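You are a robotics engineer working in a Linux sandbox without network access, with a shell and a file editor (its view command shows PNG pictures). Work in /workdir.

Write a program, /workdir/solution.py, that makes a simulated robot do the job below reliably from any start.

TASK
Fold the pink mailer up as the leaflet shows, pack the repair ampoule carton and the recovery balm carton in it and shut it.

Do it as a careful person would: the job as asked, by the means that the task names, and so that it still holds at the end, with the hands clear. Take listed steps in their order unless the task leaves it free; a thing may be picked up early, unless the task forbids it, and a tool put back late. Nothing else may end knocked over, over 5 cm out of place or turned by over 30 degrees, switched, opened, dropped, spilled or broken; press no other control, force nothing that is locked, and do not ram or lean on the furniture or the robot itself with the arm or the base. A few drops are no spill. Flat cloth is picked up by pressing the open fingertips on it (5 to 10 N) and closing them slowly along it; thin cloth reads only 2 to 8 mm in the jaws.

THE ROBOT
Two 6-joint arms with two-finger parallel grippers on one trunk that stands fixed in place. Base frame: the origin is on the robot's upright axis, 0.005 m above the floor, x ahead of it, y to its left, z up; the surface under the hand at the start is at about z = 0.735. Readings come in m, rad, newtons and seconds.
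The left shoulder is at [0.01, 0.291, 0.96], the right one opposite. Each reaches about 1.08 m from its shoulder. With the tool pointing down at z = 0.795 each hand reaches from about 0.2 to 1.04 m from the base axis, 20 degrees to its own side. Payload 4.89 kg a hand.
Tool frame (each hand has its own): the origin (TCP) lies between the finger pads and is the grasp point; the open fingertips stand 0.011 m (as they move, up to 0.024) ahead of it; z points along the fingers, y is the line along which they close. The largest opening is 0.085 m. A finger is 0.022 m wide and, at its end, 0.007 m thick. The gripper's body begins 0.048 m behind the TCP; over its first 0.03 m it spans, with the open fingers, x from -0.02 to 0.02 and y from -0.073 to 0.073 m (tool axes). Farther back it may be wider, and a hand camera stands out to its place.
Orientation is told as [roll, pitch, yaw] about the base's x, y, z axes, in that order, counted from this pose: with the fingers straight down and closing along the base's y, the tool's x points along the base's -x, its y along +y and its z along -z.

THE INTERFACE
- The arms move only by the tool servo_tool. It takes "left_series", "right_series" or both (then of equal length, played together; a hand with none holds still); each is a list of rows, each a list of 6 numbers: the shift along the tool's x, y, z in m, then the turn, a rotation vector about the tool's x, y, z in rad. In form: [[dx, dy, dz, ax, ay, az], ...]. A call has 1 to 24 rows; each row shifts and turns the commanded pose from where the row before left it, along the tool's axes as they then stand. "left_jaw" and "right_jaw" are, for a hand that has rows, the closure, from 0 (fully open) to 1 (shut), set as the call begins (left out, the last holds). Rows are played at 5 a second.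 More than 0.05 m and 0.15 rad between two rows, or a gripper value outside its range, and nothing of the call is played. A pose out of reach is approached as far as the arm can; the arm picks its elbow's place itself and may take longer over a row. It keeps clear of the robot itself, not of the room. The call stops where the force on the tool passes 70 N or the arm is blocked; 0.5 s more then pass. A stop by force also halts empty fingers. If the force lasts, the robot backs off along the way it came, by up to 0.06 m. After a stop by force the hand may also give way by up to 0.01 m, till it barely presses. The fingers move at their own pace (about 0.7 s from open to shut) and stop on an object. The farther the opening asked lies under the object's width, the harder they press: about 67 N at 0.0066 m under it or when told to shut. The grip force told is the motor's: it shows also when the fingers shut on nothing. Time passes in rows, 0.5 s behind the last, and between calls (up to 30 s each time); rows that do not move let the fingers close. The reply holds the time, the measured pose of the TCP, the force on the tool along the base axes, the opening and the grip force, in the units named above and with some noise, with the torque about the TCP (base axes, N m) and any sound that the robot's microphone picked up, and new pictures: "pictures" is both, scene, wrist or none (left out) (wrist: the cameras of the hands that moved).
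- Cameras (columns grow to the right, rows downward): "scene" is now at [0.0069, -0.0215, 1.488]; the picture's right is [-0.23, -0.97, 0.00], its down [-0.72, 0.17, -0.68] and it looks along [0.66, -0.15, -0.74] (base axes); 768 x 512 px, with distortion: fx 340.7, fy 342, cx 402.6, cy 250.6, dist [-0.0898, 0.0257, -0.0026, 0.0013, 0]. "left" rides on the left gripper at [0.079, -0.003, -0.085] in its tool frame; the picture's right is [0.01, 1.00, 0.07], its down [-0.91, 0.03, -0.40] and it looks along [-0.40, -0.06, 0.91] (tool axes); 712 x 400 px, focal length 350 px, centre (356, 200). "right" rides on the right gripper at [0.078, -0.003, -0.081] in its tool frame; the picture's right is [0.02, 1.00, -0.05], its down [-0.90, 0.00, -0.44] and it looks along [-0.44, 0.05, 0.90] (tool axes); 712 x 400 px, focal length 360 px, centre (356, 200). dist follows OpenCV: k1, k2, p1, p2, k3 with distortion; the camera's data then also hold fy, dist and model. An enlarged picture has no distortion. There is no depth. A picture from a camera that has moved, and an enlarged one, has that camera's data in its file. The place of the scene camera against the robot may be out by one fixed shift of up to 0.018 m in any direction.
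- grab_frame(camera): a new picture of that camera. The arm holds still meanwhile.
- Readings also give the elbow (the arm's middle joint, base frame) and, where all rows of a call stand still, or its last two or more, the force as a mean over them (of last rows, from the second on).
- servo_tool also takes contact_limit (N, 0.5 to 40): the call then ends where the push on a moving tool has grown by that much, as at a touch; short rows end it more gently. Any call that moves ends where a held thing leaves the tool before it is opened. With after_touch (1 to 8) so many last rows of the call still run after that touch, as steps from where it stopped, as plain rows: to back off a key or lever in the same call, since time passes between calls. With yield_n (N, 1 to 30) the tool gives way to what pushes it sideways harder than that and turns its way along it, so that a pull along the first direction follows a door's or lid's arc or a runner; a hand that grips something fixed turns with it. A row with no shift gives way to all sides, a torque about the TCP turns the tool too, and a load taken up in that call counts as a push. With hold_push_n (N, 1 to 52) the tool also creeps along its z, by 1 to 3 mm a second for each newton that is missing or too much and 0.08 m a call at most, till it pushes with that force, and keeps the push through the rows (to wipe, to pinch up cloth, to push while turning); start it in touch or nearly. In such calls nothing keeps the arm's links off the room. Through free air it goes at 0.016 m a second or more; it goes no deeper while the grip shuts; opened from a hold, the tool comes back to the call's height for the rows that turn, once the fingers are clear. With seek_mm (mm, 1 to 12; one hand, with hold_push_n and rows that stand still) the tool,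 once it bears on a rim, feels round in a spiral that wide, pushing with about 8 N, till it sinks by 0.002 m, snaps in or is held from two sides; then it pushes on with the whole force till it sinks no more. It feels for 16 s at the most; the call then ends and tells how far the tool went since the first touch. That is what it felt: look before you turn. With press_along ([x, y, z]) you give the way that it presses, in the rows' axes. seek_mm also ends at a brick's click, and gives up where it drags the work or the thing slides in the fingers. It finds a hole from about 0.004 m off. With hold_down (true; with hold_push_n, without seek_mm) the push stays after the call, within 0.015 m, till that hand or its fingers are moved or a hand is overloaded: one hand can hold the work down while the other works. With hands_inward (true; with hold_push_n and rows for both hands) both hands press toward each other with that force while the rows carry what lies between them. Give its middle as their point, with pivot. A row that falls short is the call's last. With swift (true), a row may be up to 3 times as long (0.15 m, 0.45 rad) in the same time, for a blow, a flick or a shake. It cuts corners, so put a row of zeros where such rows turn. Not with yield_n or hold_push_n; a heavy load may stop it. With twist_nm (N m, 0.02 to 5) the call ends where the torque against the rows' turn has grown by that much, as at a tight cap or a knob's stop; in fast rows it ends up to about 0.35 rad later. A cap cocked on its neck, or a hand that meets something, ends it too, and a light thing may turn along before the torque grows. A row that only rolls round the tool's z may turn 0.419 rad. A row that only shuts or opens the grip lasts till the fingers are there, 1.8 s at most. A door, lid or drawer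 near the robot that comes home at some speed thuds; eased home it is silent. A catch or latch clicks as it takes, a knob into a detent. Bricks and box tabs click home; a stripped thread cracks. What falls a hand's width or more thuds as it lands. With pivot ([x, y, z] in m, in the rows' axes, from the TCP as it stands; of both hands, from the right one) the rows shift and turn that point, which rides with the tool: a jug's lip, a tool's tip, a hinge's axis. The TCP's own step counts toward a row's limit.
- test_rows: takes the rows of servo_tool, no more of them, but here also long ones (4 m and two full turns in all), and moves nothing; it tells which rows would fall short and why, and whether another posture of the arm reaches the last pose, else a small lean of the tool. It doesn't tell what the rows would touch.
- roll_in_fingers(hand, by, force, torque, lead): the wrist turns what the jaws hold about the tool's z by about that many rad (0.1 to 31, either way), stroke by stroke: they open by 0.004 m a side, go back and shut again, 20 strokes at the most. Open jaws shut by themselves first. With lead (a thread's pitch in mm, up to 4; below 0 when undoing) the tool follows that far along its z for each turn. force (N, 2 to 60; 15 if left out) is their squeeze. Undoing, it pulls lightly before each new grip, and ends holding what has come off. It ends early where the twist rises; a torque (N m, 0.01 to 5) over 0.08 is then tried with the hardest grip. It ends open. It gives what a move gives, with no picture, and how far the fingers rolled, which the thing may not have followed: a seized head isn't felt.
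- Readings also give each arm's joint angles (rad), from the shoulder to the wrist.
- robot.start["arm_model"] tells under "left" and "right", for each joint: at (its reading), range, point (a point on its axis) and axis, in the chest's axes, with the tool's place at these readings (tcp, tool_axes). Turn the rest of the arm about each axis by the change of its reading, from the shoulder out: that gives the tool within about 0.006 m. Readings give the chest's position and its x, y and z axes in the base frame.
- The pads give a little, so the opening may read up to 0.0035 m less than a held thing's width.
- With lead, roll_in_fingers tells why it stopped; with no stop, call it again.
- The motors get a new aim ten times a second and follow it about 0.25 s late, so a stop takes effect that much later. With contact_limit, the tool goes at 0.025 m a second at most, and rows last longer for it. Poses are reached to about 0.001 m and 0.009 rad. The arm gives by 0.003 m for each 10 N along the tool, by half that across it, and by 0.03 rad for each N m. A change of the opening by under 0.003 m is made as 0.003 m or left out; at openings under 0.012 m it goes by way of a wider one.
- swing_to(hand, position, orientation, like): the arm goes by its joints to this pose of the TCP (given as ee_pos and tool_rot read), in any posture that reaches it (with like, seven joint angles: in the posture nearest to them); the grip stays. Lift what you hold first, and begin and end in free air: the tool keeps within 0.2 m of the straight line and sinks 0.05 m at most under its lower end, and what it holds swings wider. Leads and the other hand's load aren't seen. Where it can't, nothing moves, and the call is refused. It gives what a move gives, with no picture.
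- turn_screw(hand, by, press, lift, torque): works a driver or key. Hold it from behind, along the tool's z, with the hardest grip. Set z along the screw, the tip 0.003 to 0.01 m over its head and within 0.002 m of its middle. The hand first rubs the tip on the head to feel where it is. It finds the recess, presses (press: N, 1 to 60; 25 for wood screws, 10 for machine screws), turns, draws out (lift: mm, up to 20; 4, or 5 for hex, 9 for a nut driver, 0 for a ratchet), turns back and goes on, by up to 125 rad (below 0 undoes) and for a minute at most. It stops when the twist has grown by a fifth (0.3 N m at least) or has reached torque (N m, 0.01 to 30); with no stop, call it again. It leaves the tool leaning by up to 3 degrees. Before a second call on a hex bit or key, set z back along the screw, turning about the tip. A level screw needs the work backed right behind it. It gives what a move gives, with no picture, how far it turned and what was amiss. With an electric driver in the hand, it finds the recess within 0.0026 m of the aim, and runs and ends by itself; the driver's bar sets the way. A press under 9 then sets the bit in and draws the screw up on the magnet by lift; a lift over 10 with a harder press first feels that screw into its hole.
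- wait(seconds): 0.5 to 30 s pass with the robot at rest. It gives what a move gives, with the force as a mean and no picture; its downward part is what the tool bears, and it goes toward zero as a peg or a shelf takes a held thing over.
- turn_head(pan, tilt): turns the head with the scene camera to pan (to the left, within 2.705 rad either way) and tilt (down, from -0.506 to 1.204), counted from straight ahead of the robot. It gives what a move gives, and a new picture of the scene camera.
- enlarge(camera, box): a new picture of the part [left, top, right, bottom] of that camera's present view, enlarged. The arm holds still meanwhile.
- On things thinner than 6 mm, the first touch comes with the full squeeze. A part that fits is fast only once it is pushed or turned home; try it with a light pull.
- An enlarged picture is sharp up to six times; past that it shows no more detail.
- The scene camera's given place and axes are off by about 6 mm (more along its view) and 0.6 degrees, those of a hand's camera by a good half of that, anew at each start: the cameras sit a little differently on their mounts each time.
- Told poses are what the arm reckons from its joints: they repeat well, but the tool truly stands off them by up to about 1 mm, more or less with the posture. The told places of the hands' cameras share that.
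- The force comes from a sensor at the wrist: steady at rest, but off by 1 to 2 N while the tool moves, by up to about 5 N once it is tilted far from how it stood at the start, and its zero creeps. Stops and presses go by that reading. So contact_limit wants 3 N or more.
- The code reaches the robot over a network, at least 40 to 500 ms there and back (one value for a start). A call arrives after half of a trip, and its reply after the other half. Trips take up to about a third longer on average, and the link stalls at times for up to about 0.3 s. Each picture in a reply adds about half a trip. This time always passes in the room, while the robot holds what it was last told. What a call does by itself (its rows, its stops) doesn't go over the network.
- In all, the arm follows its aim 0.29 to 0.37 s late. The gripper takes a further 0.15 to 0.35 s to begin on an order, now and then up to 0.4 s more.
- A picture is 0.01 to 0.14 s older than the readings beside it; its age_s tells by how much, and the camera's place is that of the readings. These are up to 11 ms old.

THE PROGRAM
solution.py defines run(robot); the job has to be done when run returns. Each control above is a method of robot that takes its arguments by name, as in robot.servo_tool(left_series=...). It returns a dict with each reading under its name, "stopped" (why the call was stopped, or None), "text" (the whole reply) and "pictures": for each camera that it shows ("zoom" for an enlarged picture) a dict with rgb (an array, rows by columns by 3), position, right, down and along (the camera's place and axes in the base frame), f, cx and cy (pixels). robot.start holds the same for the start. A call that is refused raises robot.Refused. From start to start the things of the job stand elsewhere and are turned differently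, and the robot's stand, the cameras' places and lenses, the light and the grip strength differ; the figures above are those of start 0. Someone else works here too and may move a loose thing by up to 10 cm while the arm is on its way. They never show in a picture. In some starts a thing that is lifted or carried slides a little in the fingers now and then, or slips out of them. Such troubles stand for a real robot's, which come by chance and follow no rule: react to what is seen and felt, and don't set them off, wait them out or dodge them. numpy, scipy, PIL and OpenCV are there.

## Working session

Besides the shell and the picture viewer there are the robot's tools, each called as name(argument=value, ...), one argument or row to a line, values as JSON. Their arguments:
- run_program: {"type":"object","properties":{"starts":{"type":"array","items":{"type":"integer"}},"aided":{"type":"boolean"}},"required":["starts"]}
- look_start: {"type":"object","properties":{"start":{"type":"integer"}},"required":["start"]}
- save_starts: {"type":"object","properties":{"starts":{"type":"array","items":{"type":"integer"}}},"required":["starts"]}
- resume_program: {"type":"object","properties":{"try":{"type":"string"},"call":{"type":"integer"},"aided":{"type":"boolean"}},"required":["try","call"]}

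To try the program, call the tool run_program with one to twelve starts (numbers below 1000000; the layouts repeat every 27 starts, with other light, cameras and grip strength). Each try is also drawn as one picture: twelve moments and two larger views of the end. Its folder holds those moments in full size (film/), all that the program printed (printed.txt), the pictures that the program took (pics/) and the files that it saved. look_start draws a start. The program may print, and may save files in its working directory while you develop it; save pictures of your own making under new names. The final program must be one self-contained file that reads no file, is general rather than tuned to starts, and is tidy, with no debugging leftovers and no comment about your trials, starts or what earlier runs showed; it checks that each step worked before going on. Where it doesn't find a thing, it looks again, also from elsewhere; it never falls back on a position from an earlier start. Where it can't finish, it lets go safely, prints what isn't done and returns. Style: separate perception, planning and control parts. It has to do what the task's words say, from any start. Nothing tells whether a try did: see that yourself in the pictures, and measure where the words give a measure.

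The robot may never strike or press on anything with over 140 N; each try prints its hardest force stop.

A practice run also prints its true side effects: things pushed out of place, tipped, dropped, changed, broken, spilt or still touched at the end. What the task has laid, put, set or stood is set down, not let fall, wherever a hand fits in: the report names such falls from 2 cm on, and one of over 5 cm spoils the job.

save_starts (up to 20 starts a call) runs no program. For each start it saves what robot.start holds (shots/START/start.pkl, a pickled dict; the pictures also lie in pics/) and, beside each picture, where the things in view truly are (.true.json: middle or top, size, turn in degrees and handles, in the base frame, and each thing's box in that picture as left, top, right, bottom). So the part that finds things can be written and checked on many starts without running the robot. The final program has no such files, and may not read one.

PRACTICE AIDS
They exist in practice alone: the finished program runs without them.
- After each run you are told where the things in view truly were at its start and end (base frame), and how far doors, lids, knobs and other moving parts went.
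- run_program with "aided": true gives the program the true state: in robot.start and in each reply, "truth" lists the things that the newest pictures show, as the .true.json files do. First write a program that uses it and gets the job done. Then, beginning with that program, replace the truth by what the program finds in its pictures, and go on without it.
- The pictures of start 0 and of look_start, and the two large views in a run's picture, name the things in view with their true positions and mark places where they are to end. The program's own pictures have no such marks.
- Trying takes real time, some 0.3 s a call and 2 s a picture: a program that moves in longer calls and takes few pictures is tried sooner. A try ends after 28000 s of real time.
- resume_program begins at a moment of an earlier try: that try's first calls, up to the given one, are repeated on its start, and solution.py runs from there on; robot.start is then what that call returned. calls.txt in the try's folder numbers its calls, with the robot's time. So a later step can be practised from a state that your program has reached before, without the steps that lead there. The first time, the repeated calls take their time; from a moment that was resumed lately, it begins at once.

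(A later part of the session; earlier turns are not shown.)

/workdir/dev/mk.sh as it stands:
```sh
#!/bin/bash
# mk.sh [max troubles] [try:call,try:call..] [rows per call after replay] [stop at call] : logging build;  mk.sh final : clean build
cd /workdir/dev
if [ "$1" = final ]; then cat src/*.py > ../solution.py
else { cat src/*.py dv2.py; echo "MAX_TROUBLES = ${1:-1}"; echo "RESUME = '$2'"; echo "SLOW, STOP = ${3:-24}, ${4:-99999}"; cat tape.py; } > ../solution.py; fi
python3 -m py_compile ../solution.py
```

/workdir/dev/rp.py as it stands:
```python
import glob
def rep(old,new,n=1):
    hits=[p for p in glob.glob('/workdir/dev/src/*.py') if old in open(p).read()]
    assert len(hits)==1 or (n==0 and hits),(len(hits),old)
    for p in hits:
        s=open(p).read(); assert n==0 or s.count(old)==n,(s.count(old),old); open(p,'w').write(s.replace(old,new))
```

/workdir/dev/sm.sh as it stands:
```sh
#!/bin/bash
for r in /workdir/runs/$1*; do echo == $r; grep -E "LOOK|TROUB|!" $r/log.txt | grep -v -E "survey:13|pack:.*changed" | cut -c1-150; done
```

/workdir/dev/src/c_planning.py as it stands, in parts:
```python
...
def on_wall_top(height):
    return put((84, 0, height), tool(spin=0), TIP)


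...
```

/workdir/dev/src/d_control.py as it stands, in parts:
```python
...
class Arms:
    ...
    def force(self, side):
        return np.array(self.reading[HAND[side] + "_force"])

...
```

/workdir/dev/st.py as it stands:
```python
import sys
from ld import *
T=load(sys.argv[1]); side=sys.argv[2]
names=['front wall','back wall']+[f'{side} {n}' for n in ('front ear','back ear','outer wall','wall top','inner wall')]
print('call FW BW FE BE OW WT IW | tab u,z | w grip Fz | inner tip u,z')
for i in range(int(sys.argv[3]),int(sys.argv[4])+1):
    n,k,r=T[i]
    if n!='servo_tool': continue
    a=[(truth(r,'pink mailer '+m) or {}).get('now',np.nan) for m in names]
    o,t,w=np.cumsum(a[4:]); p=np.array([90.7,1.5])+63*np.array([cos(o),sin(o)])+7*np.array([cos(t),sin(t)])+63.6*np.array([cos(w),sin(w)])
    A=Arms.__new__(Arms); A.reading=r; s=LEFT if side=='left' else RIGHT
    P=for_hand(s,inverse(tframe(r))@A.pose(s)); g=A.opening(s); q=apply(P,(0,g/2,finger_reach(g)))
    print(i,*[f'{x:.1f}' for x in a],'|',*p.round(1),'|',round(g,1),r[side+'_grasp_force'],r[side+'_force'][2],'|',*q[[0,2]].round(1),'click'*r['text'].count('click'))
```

```bash
cd /workdir/dev && python3 st.py 063_start10 left 124 138; python3 st.py 063_start10 right 150 175;  ./sm.sh 063 | tail -5
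```

```text
call FW BW FE BE OW WT IW | tab u,z | w grip Fz | inner tip u,z
124 nan 86.9 89.4 89.4 89.0 81.2 87.0 | 70.8 3.7 | 19.6 36.2 2.6 | 71.3 20.5 
125 89.0 86.8 nan nan 90.4 69.5 105.9 | 79.0 3.5 | 13.2 37.8 3.9 | 77.8 18.3 
126 89.1 86.9 nan nan 89.9 72.1 108.0 | 84.2 3.1 | 9.2 36.8 -2.1 | 82.4 17.0 
127 89.2 87.0 nan nan 90.0 72.9 107.3 | 84.2 3.0 | 9.2 36.3 0.9 | 83.0 15.9 
128 89.4 87.1 nan nan 90.2 73.3 106.9 | 84.2 2.9 | 9.2 36.9 7.6 | 83.1 15.8 
129 89.5 87.2 nan nan 90.1 74.1 106.1 | 84.2 2.8 | 9.2 36.9 27.2 | 82.9 15.6 
130 89.4 87.2 nan nan 90.1 75.0 105.3 | 84.3 2.7 | 9.2 37.4 36.1 | 82.8 15.3 
131 89.3 87.2 nan nan 90.2 75.9 104.4 | 84.2 2.6 | 9.2 36.1 50.2 | 82.7 14.8 
132 89.3 87.0 nan nan 89.8 76.6 103.7 | 84.2 2.5 | 9.2 36.9 0.2 | 82.9 14.7 
133 89.3 86.9 nan nan 89.7 76.8 102.4 | 83.0 2.5 | 26.0 0.1 0.6 | 74.8 15.1 
134 89.2 86.9 nan nan 89.7 77.1 102.1 | 83.0 2.5 | 26.0 0.1 0.1 | 70.6 94.1 
135 89.2 86.9 nan nan 89.7 77.4 101.8 | 83.0 2.5 | 0.0 30.0 0.3 | 83.6 94.2 
136 89.2 86.9 nan nan 89.6 80.5 98.7 | 82.9 2.1 | 0.0 29.9 0.9 | 83.4 67.8 clickclick
137 89.2 87.1 nan nan 89.6 90.8 89.4 | 83.9 0.8 | 0.0 29.8 1.8 | 83.5 66.6 
138 89.2 87.0 nan nan 89.5 89.9 89.4 | 82.9 1.0 | 0.0 29.6 0.7 | 84.5 109.7 
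call FW BW FE BE OW WT IW | tab u,z | w grip Fz | inner tip u,z
150 89.7 87.4 90.0 90.0 90.4 99.5 25.5 | 31.5 26.5 | 43.7 2.0 4.4 | 48.6 39.5 
151 89.7 87.4 89.9 89.9 90.3 99.1 48.4 | 49.6 9.5 | 31.2 3.0 1.0 | 61.0 27.6 
152 89.7 87.4 89.9 89.9 90.3 99.1 48.4 | 49.6 9.5 | 31.2 3.3 2.3 | 60.8 28.6 
153 89.7 87.4 90.0 90.0 90.4 99.3 54.3 | 55.5 6.2 | 30.7 3.7 8.4 | 61.2 19.0 
154 89.7 87.4 89.9 89.9 90.4 99.0 59.1 | 60.0 4.2 | 27.1 3.1 5.1 | 64.9 18.0 
155 89.8 87.4 89.4 89.4 89.3 98.1 62.7 | 62.9 3.8 | 24.8 17.6 2.5 | 67.2 19.0 
156 89.8 87.4 89.4 89.4 89.1 92.0 71.2 | 65.4 3.8 | 22.8 29.8 -0.8 | 69.1 20.1 
157 89.8 87.4 89.4 89.4 89.0 90.8 73.1 | 66.1 3.7 | 22.3 36.9 0.1 | 69.6 21.3 
158 89.8 87.4 89.4 89.4 89.0 89.8 74.4 | 66.4 3.8 | 22.1 35.9 0.2 | 69.5 21.4 
159 89.8 87.5 90.0 90.0 90.4 75.0 94.8 | 72.7 3.6 | 17.5 31.2 4.3 | 74.4 20.9 
160 89.9 87.5 90.0 90.0 90.4 69.4 106.1 | 79.1 3.5 | 12.7 38.5 2.9 | 79.1 20.1 
161 89.9 87.5 89.6 89.6 90.1 70.7 109.5 | 84.3 3.2 | 9.2 39.1 -0.2 | 83.4 20.0 
162 89.9 87.5 89.6 89.6 90.1 70.9 109.3 | 84.3 3.2 | 9.2 38.4 11.8 | 83.3 19.0 
163 89.9 87.5 89.7 89.7 90.2 71.3 108.8 | 84.2 3.1 | 9.2 38.2 24.3 | 82.9 18.9 
164 89.9 87.5 89.8 89.8 90.3 72.2 108.0 | 84.2 3.0 | 9.2 38.4 38.3 | 82.6 18.8 
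165 89.9 87.6 89.8 89.8 90.3 73.3 106.9 | 84.2 2.9 | 9.6 39.3 45.3 | 82.3 18.4 
166 89.8 87.6 89.8 89.8 90.3 74.7 105.5 | 84.2 2.7 | 9.6 38.9 57.0 | 83.1 18.0 
167 89.8 87.6 89.5 89.5 89.8 76.2 104.1 | 84.2 2.6 | 9.6 38.8 4.4 | 83.0 17.7 
168 89.8 87.6 89.5 89.5 89.7 76.9 102.3 | 83.0 2.5 | 26.0 0.1 -0.2 | 72.5 19.0 
169 89.8 87.6 89.5 89.5 89.7 77.2 102.0 | 83.0 2.5 | 26.0 0.1 -0.6 | 68.5 95.6 
170 89.8 87.6 89.5 89.5 89.7 77.5 101.7 | 83.0 2.5 | 0.0 30.1 -0.6 | 81.5 95.3 
171 89.8 87.6 89.5 89.5 89.6 79.9 99.3 | 82.9 2.2 | 0.0 30.0 0.3 | 81.5 67.6 
172 89.8 88.8 90.0 90.0 90.4 94.0 86.4 | 84.2 0.4 | 0.0 30.1 32.8 | 80.0 63.5 clickclick
173 89.9 nan 89.5 89.5 89.6 93.0 86.4 | 83.0 0.6 | 0.0 29.5 0.0 | 81.2 110.0 
174 89.9 nan 89.5 89.5 89.6 93.0 86.4 | 83.0 0.6 | 0.0 30.2 0.1 | 81.0 110.0 
175 89.9 88.9 89.5 89.5 89.6 93.0 86.4 | 83.0 0.6 | 0.0 29.9 -0.8 | 81.0 110.0 
137 seat_tabs:18 l0,1,2 w0 LIW=89 LWT=91 @0,0,0 y0.2 !STOP row 6 (left hand): the force on the tool changed by as much
141 LOOK back:89 rwing:-4 tuck:3 lfrontear:89 lbackear:89 louter:88 ltop:89 linner:89  @1,0,0 y0.6
149 seat_tabs:3 r1,0,1 w43 RIW=25 @1,0,0 y-0.3 !STOP row 3 (right hand): the held thing left the tool; the comma
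151 seat_tabs:3 r1,0,1 w31 RIW=48 @1,0,1 y-0.1 !STOP row 4 (right hand): the held thing left the tool; the comma
172 seat_tabs:18 r2,-8,33 w0 BW=89 RIW=86 RWT=94 @2,0,0 y-0.3 !heard: click, click
```

```bash
cd /workdir/dev && cat > r.py <<'E'
from rp import rep
rep('''        for _ in range(7):
            if self.arms.clicks >= 2 or self.arms.force(side)[2] > 50:''','''        for _ in range(5):
            if self.arms.clicks or self.arms.force(side)[2] > 30:''')
rep('''on_wall_top(48)}, step=2, contact_limit=15 if self.arms.clicks >= 2 else 35)''','''on_wall_top(42)}, step=2, contact_limit=15 if self.arms.clicks else 40)''')
E
python3 r.py; ./mk.sh 2; cp -r src old/src_064
```

```text
(no output)
```

run_program(
  starts=[10,27,28,29,30,31,32,38],
  aided=true,
)

```text
start 10: the program ran to its end; ended at 185 s after 97 calls; force stops 0; side effects: none; picture: runs/064_start10/film.png
truly, at the start (base frame, m): pink mailer middle [0.757, -0.015, 0.736], turned -84.0 degrees; repair ampoule carton middle [0.885, 0.3, 0.745], turned -120.0 degrees; pink mailer inside top [0.761, -0.015, 0.738], turned -84.0 degrees; recovery balm carton middle [0.8, -0.387, 0.744], turned -98.0 degrees; pink mailer right front ear middle [0.685, -0.135, 0.736], turned to -0.0 degrees (shut 90.0, open 0.0); pink mailer right inner wall middle [0.778, -0.206, 0.736], turned to 0.0 degrees (shut 90.0, open 0.0); pink mailer right wall top middle [0.774, -0.172, 0.736], turned to 0.0 degrees (shut 90.0, open 0.0); pink mailer right outer wall middle [0.77, -0.137, 0.736], turned to -0.0 degrees (shut 90.0, open 0.0); pink mailer left inner wall middle [0.737, 0.175, 0.736], turned to 0.0 degrees (shut 90.0, open 0.0); pink mailer left front ear middle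 [0.662, 0.087, 0.736], turned to -0.0 degrees (shut 90.0, open 0.0); pink mailer left wall top middle [0.741, 0.141, 0.736], turned to 0.0 degrees (shut 90.0, open 0.0); pink mailer front wall middle [0.673, -0.024, 0.736], turned to 0.0 degrees (shut 90.0, open 0.0); pink mailer left outer wall middle [0.744, 0.107, 0.736], turned to -0.0 degrees (shut 90.0, open 0.0); pink mailer right back ear middle [0.853, -0.117, 0.736], turned to 0.0 degrees (shut 90.0, open 0.0); pink mailer left back ear middle [0.829, 0.104, 0.736], turned to 0.0 degrees (shut 90.0, open 0.0); pink mailer back wall middle [0.842, -0.006, 0.736], turned to -0.0 degrees (shut 90.0, open 0.0)
truly, at the end (base frame, m): pink mailer middle [0.739, -0.019, 0.736], turned -84.0 degrees; repair ampoule carton middle [0.885, 0.3, 0.745], turned -120.0 degrees; pink mailer inside top [0.743, -0.019, 0.738], turned -84.0 degrees; recovery balm carton middle [0.8, -0.387, 0.744], turned -98.0 degrees; pink mailer left inner wall middle [0.72, 0.172, 0.736], turned to -0.0 degrees (shut 90.0, open 0.0); pink mailer right front ear middle [0.667, -0.138, 0.736], turned to -0.0 degrees (shut 90.0, open 0.0); pink mailer left wall top middle [0.723, 0.138, 0.736], turned to 0.1 degrees (shut 90.0, open 0.0); pink mailer right inner wall middle [0.759, -0.21, 0.736], turned to -0.0 degrees (shut 90.0, open 0.0); pink mailer right wall top middle [0.755, -0.175, 0.736], turned to 0.0 degrees (shut 90.0, open 0.0); pink mailer left outer wall middle [0.727, 0.103, 0.736], turned to -0.0 degrees (shut 90.0, open 0.0); pink mailer right outer wall middle [0.752, -0.141, 0.736], turned to 0.0 degrees (shut 90.0, open 0.0); pink mailer left front ear middle [0.644, 0.083, 0.736], turned to 0.0 degrees (shut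 90.0, open 0.0); pink mailer left back ear middle [0.812, 0.1, 0.736], turned to -0.0 degrees (shut 90.0, open 0.0); pink mailer front wall middle [0.655, -0.028, 0.736], turned to -0.0 degrees (shut 90.0, open 0.0); pink mailer right back ear middle [0.834, -0.121, 0.736], turned to 0.0 degrees (shut 90.0, open 0.0); pink mailer left lid wing middle [0.898, 0.101, 0.736], turned to 0.0 degrees (shut 90.0, open 0.0)
truly, parts that move: pink mailer right front ear turns from 90 (shut) to 0 (open) degrees: -0 at the start, -0 to -0 on the way, -0 at the end; pink mailer right inner wall turns from 90 (shut) to 0 (open) degrees: 0 at the start, 0 to 0 on the way, -0 at the end; pink mailer right wall top turns from 90 (shut) to 0 (open) degrees: 0 at the start, 0 to 0 on the way, 0 at the end; pink mailer right outer wall turns from 90 (shut) to 0 (open) degrees: -0 at the start, -0 to 0.1 on the way, 0 at the end; pink mailer left inner wall turns from 90 (shut) to 0 (open) degrees: 0 at the start, 0 to 0 on the way, -0 at the end; pink mailer left front ear turns from 90 (shut) to 0 (open) degrees: -0 at the start, -0 to -0 on the way, 0 at the end; pink mailer left wall top turns from 90 (shut) to 0 (open) degrees: 0 at the start, 0 to 0.1 on the way, 0.1 at the end; pink mailer front wall turns from 90 (shut) to 0 (open) degrees: 0 at the start, -0.2 to 0 on the way, -0 at the end
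Trouble trying to raise the back wall: the blank does not stay at the table's edge
at call 39
Trouble trying to raise the back wall: the blank does not stay at the table's edge
at call 68
Trouble trying to raise the back wall: the blank does not stay at the table's edge
at call 97

start 27: the program ran to its end; ended at 624 s after 283 calls; force stops 0; side effects: none; picture: runs/064_start27/film.png
truly, at the start (base frame, m): pink mailer middle [0.665, -0.172, 0.736], turned -99.0 degrees; repair ampoule carton middle [0.768, 0.091, 0.744], turned -83.0 degrees; pink mailer inside top [0.669, -0.173, 0.738], turned -99.0 degrees; recovery balm carton middle [0.621, -0.568, 0.744], turned -71.0 degrees; pink mailer left front ear middle [0.601, -0.049, 0.736], turned to -0.0 degrees (shut 90.0, open 0.0); pink mailer right inner wall middle [0.634, -0.361, 0.736], turned to 0.0 degrees (shut 90.0, open 0.0); pink mailer right front ear middle [0.564, -0.268, 0.736], turned to -0.0 degrees (shut 90.0, open 0.0); pink mailer left inner wall middle [0.697, 0.017, 0.736], turned to 0.0 degrees (shut 90.0, open 0.0); pink mailer right wall top middle [0.639, -0.328, 0.736], turned to 0.0 degrees (shut 90.0, open 0.0); pink mailer left wall top middle [0.691, -0.017, 0.736], turned to 0.0 degrees (shut 90.0, open 0.0); pink mailer right outer wall middle [0.645, -0.293, 0.736], turned to -0.0 degrees (shut 90.0, open 0.0); pink mailer left outer wall middle [0.685, -0.051, 0.736], turned to -0.0 degrees (shut 90.0, open 0.0); pink mailer front wall middle [0.581, -0.158, 0.736], turned to 0.0 degrees (shut 90.0, open 0.0); pink mailer right back ear middle [0.73, -0.296, 0.736], turned to 0.0 degrees (shut 90.0, open 0.0); pink mailer left back ear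 middle [0.767, -0.076, 0.736], turned to 0.0 degrees (shut 90.0, open 0.0); pink mailer back wall middle [0.75, -0.186, 0.736], turned to -0.0 degrees (shut 90.0, open 0.0)
truly, at the end (base frame, m): pink mailer middle [0.631, -0.172, 0.736], turned -92.0 degrees; repair ampoule carton middle [0.637, -0.14, 0.747], turned -91.0 degrees; pink mailer inside top [0.635, -0.173, 0.738], turned -92.0 degrees; pink mailer left wall top middle [0.634, -0.085, 0.799], turned to 93.0 degrees (shut 90.0, open 0.0); pink mailer right wall top middle [0.628, -0.26, 0.799], turned to 86.3 degrees (shut 90.0, open 0.0); pink mailer left front ear middle [0.603, -0.084, 0.767], turned to 89.5 degrees (shut 90.0, open 0.0); pink mailer left outer wall middle [0.634, -0.081, 0.768], turned to 89.6 degrees (shut 90.0, open 0.0); pink mailer right front ear middle [0.597, -0.259, 0.767], turned to 89.5 degrees (shut 90.0, open 0.0); pink mailer right outer wall middle [0.628, -0.263, 0.768], turned to 89.6 degrees (shut 90.0, open 0.0); pink mailer left inner wall middle [0.634, -0.089, 0.768], turned to 86.4 degrees (shut 90.0, open 0.0); pink mailer right inner wall middle [0.628, -0.256, 0.769], turned to 93.5 degrees (shut 90.0, open 0.0); pink mailer left lid wing middle [0.635, -0.095, 0.774], turned to 94.8 degrees (shut 90.0, open 0.0); pink mailer right lid wing middle [0.63, -0.25, 0.774], turned to 95.5 degrees (shut 90.0, open 0.0); pink mailer right back ear middle [0.657, -0.261, 0.766], turned to 89.5 degrees (shut 90.0, open 0.0); pink mailer lid middle [0.631, -0.172, 0.797], turned to 91.4 degrees (shut 90.0, open 0.0); pink mailer front wall middle [0.577, -0.171, 0.767], turned to 89.3 degrees (shut 90.0, open 0.0)
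truly, parts that move: pink mailer left front ear turns from 90 (shut) to 0 (open) degrees: -0 at the start, -0 to 143.7 on the way, 89.5 at the end; pink mailer right inner wall turns from 90 (shut) to 0 (open) degrees: 0 at the start, 0 to 109.7 on the way, 93.5 at the end; pink mailer right front ear turns from 90 (shut) to 0 (open) degrees: -0 at the start, -0 to 144.7 on the way, 89.5 at the end; pink mailer left inner wall turns from 90 (shut) to 0 (open) degrees: 0 at the start, 0 to 106.3 on the way, 86.4 at the end; pink mailer right wall top turns from 90 (shut) to 0 (open) degrees: 0 at the start, 0 to 99.5 on the way, 86.3 at the end; pink mailer left wall top turns from 90 (shut) to 0 (open) degrees: 0 at the start, 0 to 99.4 on the way, 93 at the end; pink mailer right outer wall turns from 90 (shut) to 0 (open) degrees: -0 at the start, -0.2 to 91 on the way, 89.6 at the end; pink mailer left outer wall turns from 90 (shut) to 0 (open) degrees: -0 at the start, -0 to 93.3 on the way, 89.6 at the end
The mailer is folded, packed and shut.

start 28: the program ran to its end; ended at 592 s after 284 calls; force stops 0; side effects: none; picture: runs/064_start28/film.png
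truly, at the start (base frame, m): pink mailer middle [0.778, 0.111, 0.744], turned -73.0 degrees; repair ampoule carton middle [0.782, 0.454, 0.752], turned -56.0 degrees; pink mailer inside top [0.782, 0.112, 0.745], turned -73.0 degrees; recovery balm carton middle [0.91, -0.185, 0.752], turned -84.0 degrees; pink mailer left inner wall middle [0.724, 0.294, 0.744], turned to 0.0 degrees (shut 90.0, open 0.0); pink mailer left wall top middle [0.734, 0.262, 0.744], turned to 0.0 degrees (shut 90.0, open 0.0); pink mailer left outer wall middle [0.744, 0.228, 0.744], turned to -0.0 degrees (shut 90.0, open 0.0); pink mailer left front ear middle [0.666, 0.193, 0.744], turned to -0.0 degrees (shut 90.0, open 0.0); pink mailer left back ear middle [0.827, 0.241, 0.744], turned to 0.0 degrees (shut 90.0, open 0.0); pink mailer front wall middle [0.697, 0.086, 0.744], turned to 0.0 degrees (shut 90.0, open 0.0); pink mailer left lid wing middle [0.912, 0.257, 0.744], turned to 0.0 degrees (shut 90.0, open 0.0)
truly, at the end (base frame, m): pink mailer middle [0.746, 0.071, 0.744], turned -78.0 degrees; pink mailer left wall top middle [0.728, 0.157, 0.807], turned to 92.6 degrees (shut 90.0, open 0.0); pink mailer right wall top middle [0.764, -0.014, 0.806], turned to 93.6 degrees (shut 90.0, open 0.0); pink mailer left front ear middle [0.699, 0.151, 0.774], turned to 89.5 degrees (shut 90.0, open 0.0); pink mailer left outer wall middle [0.728, 0.16, 0.775], turned to 89.6 degrees (shut 90.0, open 0.0); pink mailer right outer wall middle [0.765, -0.018, 0.775], turned to 89.6 degrees (shut 90.0, open 0.0); pink mailer left inner wall middle [0.729, 0.153, 0.775], turned to 86.7 degrees (shut 90.0, open 0.0); pink mailer right inner wall middle [0.764, -0.011, 0.775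], turned to 85.7 degrees (shut 90.0, open 0.0); pink mailer right lid wing middle [0.764, -0.005, 0.781], turned to 93.7 degrees (shut 90.0, open 0.0); pink mailer left lid wing middle [0.732, 0.147, 0.781], turned to 95.0 degrees (shut 90.0, open 0.0); blue plug middle [1.024, -0.312, 0.749], turned 100.0 degrees; pink mailer lid middle [0.747, 0.071, 0.804], turned to 91.4 degrees (shut 90.0, open 0.0); pink mailer front wall middle [0.693, 0.06, 0.775], turned to 89.3 degrees (shut 90.0, open 0.0); blue plug middle [1.03, -0.337, 0.749], turned 98.0 degrees; pink mailer tuck flap middle [0.696, 0.061, 0.774], turned to 88.1 degrees (shut 90.0, open 0.0); yellow plug middle [1.045, -0.29, 0.749], turned 100.0 degrees
truly, parts that move: pink mailer left inner wall turns from 90 (shut) to 0 (open) degrees: 0 at the start, 0 to 108.1 on the way, 86.7 at the end; pink mailer left wall top turns from 90 (shut) to 0 (open) degrees: 0 at the start, 0 to 99.4 on the way, 92.6 at the end; pink mailer left outer wall turns from 90 (shut) to 0 (open) degrees: -0 at the start, -0.1 to 93.2 on the way, 89.6 at the end; pink mailer left front ear turns from 90 (shut) to 0 (open) degrees: -0 at the start, -0 to 148 on the way, 89.5 at the end; pink mailer left back ear turns from 90 (shut) to 0 (open) degrees: 0 at the start, 0 to 137.5 on the way, 89.5 at the end; pink mailer front wall turns from 90 (shut) to 0 (open) degrees: 0 at the start, -3.3 to 90.3 on the way, 89.3 at the end; pink mailer left lid wing turns from 90 (shut) to 0 (open) degrees: 0 at the start, -0.3 to 170.6 on the way, 95 at the end; pink mailer right outer wall turns from 90 (shut) to 0 (open) degrees: -0 at the start, -0 to 91.4 on the way, 89.6 at the end
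The mailer is folded, packed and shut.

start 29: the program ran to its end; ended at 143 s after 75 calls; force stops 0; side effects: care box hangs over the edge; picture: runs/064_start29/film.png
truly, at the start (base frame, m): pink mailer middle [0.715, -0.109, 0.75], turned -99.0 degrees; repair ampoule carton middle [0.79, 0.272, 0.758], turned -100.0 degrees; pink mailer inside top [0.719, -0.11, 0.752], turned -99.0 degrees; recovery balm carton middle [0.767, -0.42, 0.758], turned -106.0 degrees; pink mailer right front ear middle [0.614, -0.206, 0.75], turned to -0.0 degrees (shut 90.0, open 0.0); pink mailer right inner wall middle [0.685, -0.298, 0.75], turned to 0.0 degrees (shut 90.0, open 0.0); pink mailer right wall top middle [0.69, -0.264, 0.75], turned to 0.0 degrees (shut 90.0, open 0.0); pink mailer right outer wall middle [0.696, -0.23, 0.75], turned to -0.0 degrees (shut 90.0, open 0.0); pink mailer front wall middle [0.631, -0.096, 0.75], turned to 0.0 degrees (shut 90.0, open 0.0); pink mailer left front ear middle [0.649, 0.014, 0.75], turned to -0.0 degrees (shut 90.0, open 0.0); pink mailer right back ear middle [0.781, -0.232, 0.75], turned to 0.0 degrees (shut 90.0, open 0.0); pink mailer left inner wall middle [0.745, 0.08, 0.75], turned to 0.0 degrees (shut 90.0, open 0.0); pink mailer left wall top middle [0.739, 0.047, 0.75], turned to 0.0 degrees (shut 90.0, open 0.0); pink mailer left outer wall middle [0.734, 0.012, 0.75], turned to -0.0 degrees (shut 90.0, open 0.0); pink mailer back wall middle [0.799, -0.122, 0.75], turned to -0.0 degrees (shut 90.0, open 0.0); pink mailer right lid wing middle [0.866, -0.237, 0.75], turned to 0.0 degrees (shut 90.0, open 0.0)
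truly, at the end (base frame, m): pink mailer middle [0.597, -0.014, 0.751], turned -95.0 degrees; repair ampoule carton middle [0.79, 0.272, 0.758], turned -100.0 degrees; pink mailer inside top [0.601, -0.015, 0.752], turned -95.0 degrees; recovery balm carton middle [0.767, -0.42, 0.758], turned -106.0 degrees; pink mailer left front ear middle [0.523, 0.103, 0.747], turned to -0.0 degrees (shut 90.0, open 0.0); pink mailer left outer wall middle [0.607, 0.108, 0.751], turned to -0.0 degrees (shut 90.0, open 0.0); pink mailer left wall top middle [0.61, 0.142, 0.751], turned to 0.5 degrees (shut 90.0, open 0.0); pink mailer left inner wall middle [0.613, 0.176, 0.751], turned to 0.4 degrees (shut 90.0, open 0.0); pink mailer front wall middle [0.512, -0.007, 0.746], turned to -7.1 degrees (shut 90.0, open 0.0); pink mailer left back ear middle [0.69, 0.089, 0.751], turned to 1.3 degrees (shut 90.0, open 0.0); pink mailer back wall middle [0.682, -0.022, 0.751], turned to -0.5 degrees (shut 90.0, open 0.0); pink mailer right inner wall middle [0.581, -0.205, 0.752], turned to 0.1 degrees (shut 90.0, open 0.0); pink mailer right front ear middle [0.504, -0.118, 0.746], turned to -0.3 degrees (shut 90.0, open 0.0); pink mailer right wall top middle [0.584, -0.171, 0.751], turned to 0.2 degrees (shut 90.0, open 0.0); pink mailer right outer wall middle [0.587, -0.137, 0.751], turned to 0.4 degrees (shut 90.0, open 0.0); pink mailer left lid wing middle [0.775, 0.074, 0.751], turned to 1.0 degrees (shut 90.0, open 0.0)
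truly, parts that move: pink mailer right front ear turns from 90 (shut) to 0 (open) degrees: -0 at the start, -0.3 to -0 on the way, -0.3 at the end; pink mailer right inner wall turns from 90 (shut) to 0 (open) degrees: 0 at the start, -0.1 to 0.1 on the way, 0.1 at the end; pink mailer right wall top turns from 90 (shut) to 0 (open) degrees: 0 at the start, 0 to 0.2 on the way, 0.2 at the end; pink mailer right outer wall turns from 90 (shut) to 0 (open) degrees: -0 at the start, -0 to 0.8 on the way, 0.4 at the end; pink mailer front wall turns from 90 (shut) to 0 (open) degrees: 0 at the start, -17.6 to 0 on the way, -7.1 at the end; pink mailer left front ear turns from 90 (shut) to 0 (open) degrees: -0 at the start, -0 to -0 on the way, -0 at the end; pink mailer right back ear turns from 90 (shut) to 0 (open) degrees: 0 at the start, 0 to 4.2 on the way, 1.1 at the end; pink mailer left inner wall turns from 90 (shut) to 0 (open) degrees: 0 at the start, 0 to 0.5 on the way, 0.4 at the end
Trouble trying to raise the back wall: the blank does not stay at the table's edge
at call 39
Trouble trying to raise the back wall: the mailer is not to be seen as expected
at call 69
Trouble trying to raise the front wall: the fingers missed the front wall
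at call 75

start 30: the program ran to its end; ended at 586 s after 278 calls; force stops 0; side effects: none; picture: runs/064_start30/film.png
truly, at the start (base frame, m): pink mailer middle [0.779, 0.139, 0.746], turned -48.0 degrees; repair ampoule carton middle [0.829, 0.451, 0.754], turned -64.0 degrees; pink mailer inside top [0.782, 0.141, 0.747], turned -48.0 degrees; recovery balm carton middle [0.928, -0.174, 0.754], turned -89.0 degrees; pink mailer left inner wall middle [0.651, 0.28, 0.746], turned to 0.0 degrees (shut 90.0, open 0.0); pink mailer left wall top middle [0.674, 0.255, 0.746], turned to 0.0 degrees (shut 90.0, open 0.0); pink mailer left outer wall middle [0.697, 0.229, 0.746], turned to -0.0 degrees (shut 90.0, open 0.0); pink mailer left back ear middle [0.767, 0.278, 0.746], turned to 0.0 degrees (shut 90.0, open 0.0); pink mailer right front ear middle [0.792, 0.0, 0.746], turned to -0.0 degrees (shut 90.0, open 0.0); pink mailer left front ear middle [0.642, 0.164, 0.746], turned to -0.0 degrees (shut 90.0, open 0.0); pink mailer left lid wing middle [0.836, 0.329, 0.746], turned to 0.0 degrees (shut 90.0, open 0.0); pink mailer front wall middle [0.716, 0.081, 0.746], turned to 0.0 degrees (shut 90.0, open 0.0); pink mailer right wall top middle [0.885, 0.022, 0.746], turned to 0.0 degrees (shut 90.0, open 0.0); pink mailer right outer wall middle [0.862, 0.048, 0.746], turned to -0.0 degrees (shut 90.0, open 0.0); pink mailer right inner wall middle [0.908, -0.003, 0.746], turned to 0.0 degrees (shut 90.0, open 0.0); pink mailer back wall middle [0.843, 0.196, 0.746], turned to -0.0 degrees (shut 90.0, open 0.0)
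truly, at the end (base frame, m): pink mailer middle [0.739, 0.072, 0.746], turned -84.0 degrees; pink mailer right wall top middle [0.748, -0.015, 0.808], turned to 93.3 degrees (shut 90.0, open 0.0); pink mailer left wall top middle [0.729, 0.159, 0.809], turned to 91.7 degrees (shut 90.0, open 0.0); pink mailer right front ear middle [0.718, -0.018, 0.776], turned to 89.5 degrees (shut 90.0, open 0.0); pink mailer right outer wall middle [0.749, -0.019, 0.777], turned to 89.6 degrees (shut 90.0, open 0.0); pink mailer left front ear middle [0.699, 0.156, 0.776], turned to 89.5 degrees (shut 90.0, open 0.0); pink mailer left outer wall middle [0.729, 0.162, 0.777], turned to 89.6 degrees (shut 90.0, open 0.0); pink mailer right inner wall middle [0.748, -0.011, 0.777], turned to 86.1 degrees (shut 90.0, open 0.0); pink mailer right lid wing middle [0.748, -0.005, 0.783], turned to 95.0 degrees (shut 90.0, open 0.0); pink mailer left inner wall middle [0.73, 0.155, 0.777], turned to 87.6 degrees (shut 90.0, open 0.0); pink mailer left lid wing middle [0.732, 0.149, 0.783], turned to 95.9 degrees (shut 90.0, open 0.0); pink mailer lid middle [0.739, 0.072, 0.806], turned to 91.5 degrees (shut 90.0, open 0.0); pink mailer front wall middle [0.685, 0.066, 0.777], turned to 89.3 degrees (shut 90.0, open 0.0); pink mailer tuck flap middle [0.688, 0.066, 0.776], turned to 88.1 degrees (shut 90.0, open 0.0); blue plug middle [0.997, -0.364, 0.751], turned 94.0 degrees; pink mailer back wall middle [0.792, 0.078, 0.777], turned to 91.1 degrees (shut 90.0, open 0.0)
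truly, parts that move: pink mailer left inner wall turns from 90 (shut) to 0 (open) degrees: 0 at the start, 0 to 102.6 on the way, 87.6 at the end; pink mailer left wall top turns from 90 (shut) to 0 (open) degrees: 0 at the start, 0 to 99.4 on the way, 91.7 at the end; pink mailer left outer wall turns from 90 (shut) to 0 (open) degrees: -0 at the start, -0.5 to 92.1 on the way, 89.6 at the end; pink mailer left back ear turns from 90 (shut) to 0 (open) degrees: 0 at the start, 0 to 139.6 on the way, 89.5 at the end; pink mailer right front ear turns from 90 (shut) to 0 (open) degrees: -0 at the start, -0 to 147.4 on the way, 89.5 at the end; pink mailer left front ear turns from 90 (shut) to 0 (open) degrees: -0 at the start, -0 to 140.4 on the way, 89.5 at the end; pink mailer left lid wing turns from 90 (shut) to 0 (open) degrees: 0 at the start, 0 to 172 on the way, 95.9 at the end; pink mailer front wall turns from 90 (shut) to 0 (open) degrees: 0 at the start, -3.2 to 90.3 on the way, 89.3 at the end
The mailer is folded, packed and shut.

start 31: the program ran to its end; ended at 603 s after 281 calls; force stops 0; side effects: none; picture: runs/064_start31/film.png
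truly, at the start (base frame, m): pink mailer middle [0.746, 0.05, 0.739], turned -59.0 degrees; repair ampoule carton middle [0.75, 0.353, 0.747], turned -88.0 degrees; pink mailer inside top [0.75, 0.052, 0.741], turned -59.0 degrees; recovery balm carton middle [0.768, -0.346, 0.747], turned -55.0 degrees; pink mailer left inner wall middle [0.648, 0.215, 0.739], turned to 0.0 degrees (shut 90.0, open 0.0); pink mailer left wall top middle [0.666, 0.185, 0.739], turned to 0.0 degrees (shut 90.0, open 0.0); pink mailer left outer wall middle [0.684, 0.155, 0.739], turned to -0.0 degrees (shut 90.0, open 0.0); pink mailer left back ear middle [0.762, 0.189, 0.739], turned to 0.0 degrees (shut 90.0, open 0.0); pink mailer left front ear middle [0.617, 0.103, 0.739], turned to -0.0 degrees (shut 90.0, open 0.0); pink mailer right front ear middle [0.731, -0.088, 0.739], turned to -0.0 degrees (shut 90.0, open 0.0); pink mailer left lid wing middle [0.839, 0.225, 0.739], turned to 0.0 degrees (shut 90.0, open 0.0); pink mailer front wall middle [0.673, 0.007, 0.739], turned to 0.0 degrees (shut 90.0, open 0.0); pink mailer back wall middle [0.82, 0.094, 0.739], turned to -0.0 degrees (shut 90.0, open 0.0); pink mailer right wall top middle [0.827, -0.085, 0.739], turned to 0.0 degrees (shut 90.0, open 0.0); pink mailer right outer wall middle [0.809, -0.055, 0.739], turned to -0.0 degrees (shut 90.0, open 0.0); pink mailer right inner wall middle [0.845, -0.114, 0.739], turned to 0.0 degrees (shut 90.0, open 0.0)
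truly, at the end (base frame, m): pink mailer middle [0.68, -0.002, 0.739], turned -90.0 degrees; pink mailer right wall top middle [0.679, -0.089, 0.802], turned to 93.6 degrees (shut 90.0, open 0.0); pink mailer left wall top middle [0.68, 0.086, 0.803], turned to 89.8 degrees (shut 90.0, open 0.0); pink mailer right front ear middle [0.649, -0.089, 0.77], turned to 89.5 degrees (shut 90.0, open 0.0); pink mailer left front ear middle [0.649, 0.086, 0.77], turned to 89.5 degrees (shut 90.0, open 0.0); pink mailer right outer wall middle [0.679, -0.093, 0.771], turned to 89.6 degrees (shut 90.0, open 0.0); pink mailer left outer wall middle [0.68, 0.089, 0.771], turned to 89.6 degrees (shut 90.0, open 0.0); pink mailer left inner wall middle [0.68, 0.082, 0.772], turned to 89.6 degrees (shut 90.0, open 0.0); pink mailer right inner wall middle [0.679, -0.085, 0.771], turned to 85.7 degrees (shut 90.0, open 0.0); pink mailer right lid wing middle [0.681, -0.079, 0.777], turned to 95.9 degrees (shut 90.0, open 0.0); pink mailer left lid wing middle [0.681, 0.075, 0.777], turned to 97.0 degrees (shut 90.0, open 0.0); pink mailer lid middle [0.68, -0.002, 0.8], turned to 91.5 degrees (shut 90.0, open 0.0); pink mailer front wall middle [0.625, -0.001, 0.771], turned to 89.3 degrees (shut 90.0, open 0.0); pink mailer tuck flap middle [0.628, -0.001, 0.77], turned to 88.1 degrees (shut 90.0, open 0.0); pink mailer back wall middle [0.733, -0.002, 0.771], turned to 91.1 degrees (shut 90.0, open 0.0); blue plug middle [0.881, -0.486, 0.745], turned 88.0 degrees
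truly, parts that move: pink mailer left inner wall turns from 90 (shut) to 0 (open) degrees: 0 at the start, 0 to 107.3 on the way, 89.6 at the end; pink mailer left wall top turns from 90 (shut) to 0 (open) degrees: 0 at the start, 0 to 99.6 on the way, 89.8 at the end; pink mailer left outer wall turns from 90 (shut) to 0 (open) degrees: -0 at the start, -0.1 to 91.8 on the way, 89.6 at the end; pink mailer left back ear turns from 90 (shut) to 0 (open) degrees: 0 at the start, 0 to 137.7 on the way, 89.5 at the end; pink mailer left front ear turns from 90 (shut) to 0 (open) degrees: -0 at the start, -0 to 146.7 on the way, 89.5 at the end; pink mailer right front ear turns from 90 (shut) to 0 (open) degrees: -0 at the start, -0 to 141.3 on the way, 89.5 at the end; pink mailer left lid wing turns from 90 (shut) to 0 (open) degrees: 0 at the start, -0.5 to 172 on the way, 97 at the end; pink mailer front wall turns from 90 (shut) to 0 (open) degrees: 0 at the start, -3.2 to 90.1 on the way, 89.3 at the end
The mailer is folded, packed and shut.

start 32: the program ran to its end; ended at 693 s after 272 calls; force stops 0; side effects: none; picture: runs/064_start32/film.png
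truly, at the start (base frame, m): pink mailer middle [0.737, -0.131, 0.745], turned -77.0 degrees; repair ampoule carton middle [0.821, 0.168, 0.753], turned -122.0 degrees; pink mailer inside top [0.741, -0.13, 0.747], turned -77.0 degrees; recovery balm carton middle [0.684, -0.45, 0.753], turned -130.0 degrees; pink mailer left inner wall middle [0.696, 0.056, 0.745], turned to 0.0 degrees (shut 90.0, open 0.0); pink mailer right front ear middle [0.68, -0.258, 0.745], turned to -0.0 degrees (shut 90.0, open 0.0); pink mailer left wall top middle [0.703, 0.023, 0.745], turned to 0.0 degrees (shut 90.0, open 0.0); pink mailer left front ear middle [0.631, -0.041, 0.745], turned to -0.0 degrees (shut 90.0, open 0.0); pink mailer left outer wall middle [0.711, -0.011, 0.745], turned to -0.0 degrees (shut 90.0, open 0.0); pink mailer front wall middle [0.654, -0.15, 0.745], turned to 0.0 degrees (shut 90.0, open 0.0); pink mailer right wall top middle [0.772, -0.285, 0.745], turned to 0.0 degrees (shut 90.0, open 0.0); pink mailer right outer wall middle [0.764, -0.251, 0.745], turned to -0.0 degrees (shut 90.0, open 0.0); pink mailer right inner wall middle [0.779, -0.318, 0.745], turned to 0.0 degrees (shut 90.0, open 0.0); pink mailer left back ear middle [0.795, -0.004, 0.745], turned to 0.0 degrees (shut 90.0, open 0.0); pink mailer right back ear middle [0.844, -0.221, 0.745], turned to 0.0 degrees (shut 90.0, open 0.0); pink mailer left lid wing middle [0.881, 0.006, 0.745], turned to 0.0 degrees (shut 90.0, open 0.0)
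truly, at the end (base frame, m): pink mailer middle [0.708, -0.109, 0.745], turned -87.0 degrees; pink mailer left wall top middle [0.704, -0.021, 0.808], turned to 93.1 degrees (shut 90.0, open 0.0); pink mailer right wall top middle [0.712, -0.196, 0.808], turned to 93.7 degrees (shut 90.0, open 0.0); pink mailer left front ear middle [0.673, -0.022, 0.776], turned to 89.5 degrees (shut 90.0, open 0.0); pink mailer right front ear middle [0.681, -0.197, 0.776], turned to 89.5 degrees (shut 90.0, open 0.0); pink mailer left outer wall middle [0.704, -0.018, 0.777], turned to 89.6 degrees (shut 90.0, open 0.0); pink mailer right outer wall middle [0.712, -0.199, 0.777], turned to 89.6 degrees (shut 90.0, open 0.0); pink mailer left inner wall middle [0.704, -0.025, 0.777], turned to 86.3 degrees (shut 90.0, open 0.0); pink mailer right inner wall middle [0.712, -0.192, 0.777], turned to 85.7 degrees (shut 90.0, open 0.0); pink mailer right lid wing middle [0.713, -0.185, 0.783], turned to 96.4 degrees (shut 90.0, open 0.0); pink mailer left lid wing middle [0.706, -0.032, 0.783], turned to 97.7 degrees (shut 90.0, open 0.0); blue plug middle [0.776, -0.643, 0.75], turned 70.0 degrees; yellow plug middle [0.804, -0.633, 0.75], turned 71.0 degrees; red plug middle [0.832, -0.623, 0.75], turned -88.0 degrees; blue plug middle [0.77, -0.669, 0.75], turned 69.0 degrees; green plug middle [0.86, -0.613, 0.75], turned -98.0 degrees
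truly, parts that move: pink mailer left inner wall turns from 90 (shut) to 0 (open) degrees: 0 at the start, 0 to 100.4 on the way, 86.3 at the end; pink mailer right front ear turns from 90 (shut) to 0 (open) degrees: -0 at the start, -0 to 142.6 on the way, 89.5 at the end; pink mailer left wall top turns from 90 (shut) to 0 (open) degrees: 0 at the start, 0 to 99.6 on the way, 93.1 at the end; pink mailer left front ear turns from 90 (shut) to 0 (open) degrees: -0 at the start, -0 to 143.2 on the way, 89.5 at the end; pink mailer left outer wall turns from 90 (shut) to 0 (open) degrees: -0 at the start, -0 to 93.1 on the way, 89.6 at the end; pink mailer front wall turns from 90 (shut) to 0 (open) degrees: 0 at the start, -3.1 to 91.2 on the way, 89.3 at the end; pink mailer right wall top turns from 90 (shut) to 0 (open) degrees: 0 at the start, 0 to 99.6 on the way, 93.7 at the end; pink mailer right outer wall turns from 90 (shut) to 0 (open) degrees: -0 at the start, -0.3 to 92.5 on the way, 89.6 at the end
The mailer is folded, packed and shut.

start 38: the program ran to its end; ended at 176 s after 97 calls; force stops 0; side effects: none; picture: runs/064_start38/film.png
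truly, at the start (base frame, m): pink mailer middle [0.668, 0.162, 0.75], turned -51.0 degrees; repair ampoule carton middle [0.653, 0.434, 0.758], turned -43.0 degrees; pink mailer inside top [0.671, 0.165, 0.752], turned -51.0 degrees; recovery balm carton middle [0.777, -0.161, 0.758], turned -92.0 degrees; pink mailer left lid wing middle [0.734, 0.349, 0.75], turned to 0.0 degrees (shut 90.0, open 0.0); pink mailer left back ear middle [0.663, 0.302, 0.75], turned to 0.0 degrees (shut 90.0, open 0.0); pink mailer left inner wall middle [0.547, 0.311, 0.75], turned to 0.0 degrees (shut 90.0, open 0.0); pink mailer right front ear middle [0.673, 0.023, 0.75], turned to -0.0 degrees (shut 90.0, open 0.0); pink mailer left wall top middle [0.568, 0.284, 0.75], turned to 0.0 degrees (shut 90.0, open 0.0); pink mailer left outer wall middle [0.59, 0.257, 0.75], turned to -0.0 degrees (shut 90.0, open 0.0); pink mailer front wall middle [0.601, 0.109, 0.75], turned to 0.0 degrees (shut 90.0, open 0.0); pink mailer lid middle [0.799, 0.269, 0.75], turned to -0.0 degrees (shut 90.0, open 0.0); pink mailer back wall middle [0.734, 0.216, 0.75], turned to -0.0 degrees (shut 90.0, open 0.0); pink mailer right outer wall middle [0.745, 0.067, 0.75], turned to -0.0 degrees (shut 90.0, open 0.0); pink mailer tuck flap middle [0.861, 0.32, 0.75], turned to -0.0 degrees (shut 90.0, open 0.0); pink mailer right wall top middle [0.767, 0.04, 0.75], turned to 0.0 degrees (shut 90.0, open 0.0)
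truly, at the end (base frame, m): pink mailer middle [0.674, -0.006, 0.75], turned -63.0 degrees; repair ampoule carton middle [0.653, 0.434, 0.758], turned -43.0 degrees; pink mailer inside top [0.678, -0.004, 0.752], turned -63.0 degrees; recovery balm carton middle [0.794, -0.219, 0.758], turned -64.0 degrees; pink mailer left inner wall middle [0.589, 0.166, 0.75], turned to -0.0 degrees (shut 90.0, open 0.0); pink mailer right front ear middle [0.649, -0.143, 0.75], turned to -0.0 degrees (shut 90.0, open 0.0); pink mailer right inner wall middle [0.76, -0.177, 0.75], turned to -0.0 degrees (shut 90.0, open 0.0); pink mailer left wall top middle [0.604, 0.135, 0.75], turned to 0.1 degrees (shut 90.0, open 0.0); pink mailer right wall top middle [0.745, -0.146, 0.75], turned to 0.0 degrees (shut 90.0, open 0.0); pink mailer right outer wall middle [0.729, -0.115, 0.75], turned to -0.0 degrees (shut 90.0, open 0.0); pink mailer left outer wall middle [0.62, 0.104, 0.75], turned to -0.0 degrees (shut 90.0, open 0.0); pink mailer left front ear middle [0.549, 0.056, 0.75], turned to 0.0 degrees (shut 90.0, open 0.0); pink mailer left back ear middle [0.7, 0.132, 0.75], turned to -0.0 degrees (shut 90.0, open 0.0); pink mailer front wall middle [0.598, -0.044, 0.75], turned to -0.0 degrees (shut 90.0, open 0.0); pink mailer right back ear middle [0.8, -0.067, 0.75], turned to 0.0 degrees (shut 90.0, open 0.0); blue plug middle [0.944, -0.335, 0.755], turned 97.0 degrees
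truly, parts that move: pink mailer left lid wing turns from 90 (shut) to 0 (open) degrees: 0 at the start, 0 to 0 on the way, 0 at the end; pink mailer left back ear turns from 90 (shut) to 0 (open) degrees: 0 at the start, 0 to 0.3 on the way, -0 at the end; pink mailer left inner wall turns from 90 (shut) to 0 (open) degrees: 0 at the start, 0 to 0 on the way, -0 at the end; pink mailer right front ear turns from 90 (shut) to 0 (open) degrees: -0 at the start, -0 to -0 on the way, -0 at the end; pink mailer left wall top turns from 90 (shut) to 0 (open) degrees: 0 at the start, 0 to 0.1 on the way, 0.1 at the end; pink mailer left outer wall turns from 90 (shut) to 0 (open) degrees: -0 at the start, -0 to -0 on the way, -0 at the end; pink mailer front wall turns from 90 (shut) to 0 (open) degrees: 0 at the start, -0.1 to 0 on the way, -0 at the end; pink mailer lid turns from 90 (shut) to 0 (open) degrees: -0 at the start, -0 to -0 on the way, -0 at the end
Trouble trying to raise the back wall: the blank does not stay at the table's edge
at call 39
Trouble trying to raise the back wall: the blank does not stay at the table's edge
at call 68
Trouble trying to raise the back wall: the blank does not stay at the table's edge
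at call 97
```

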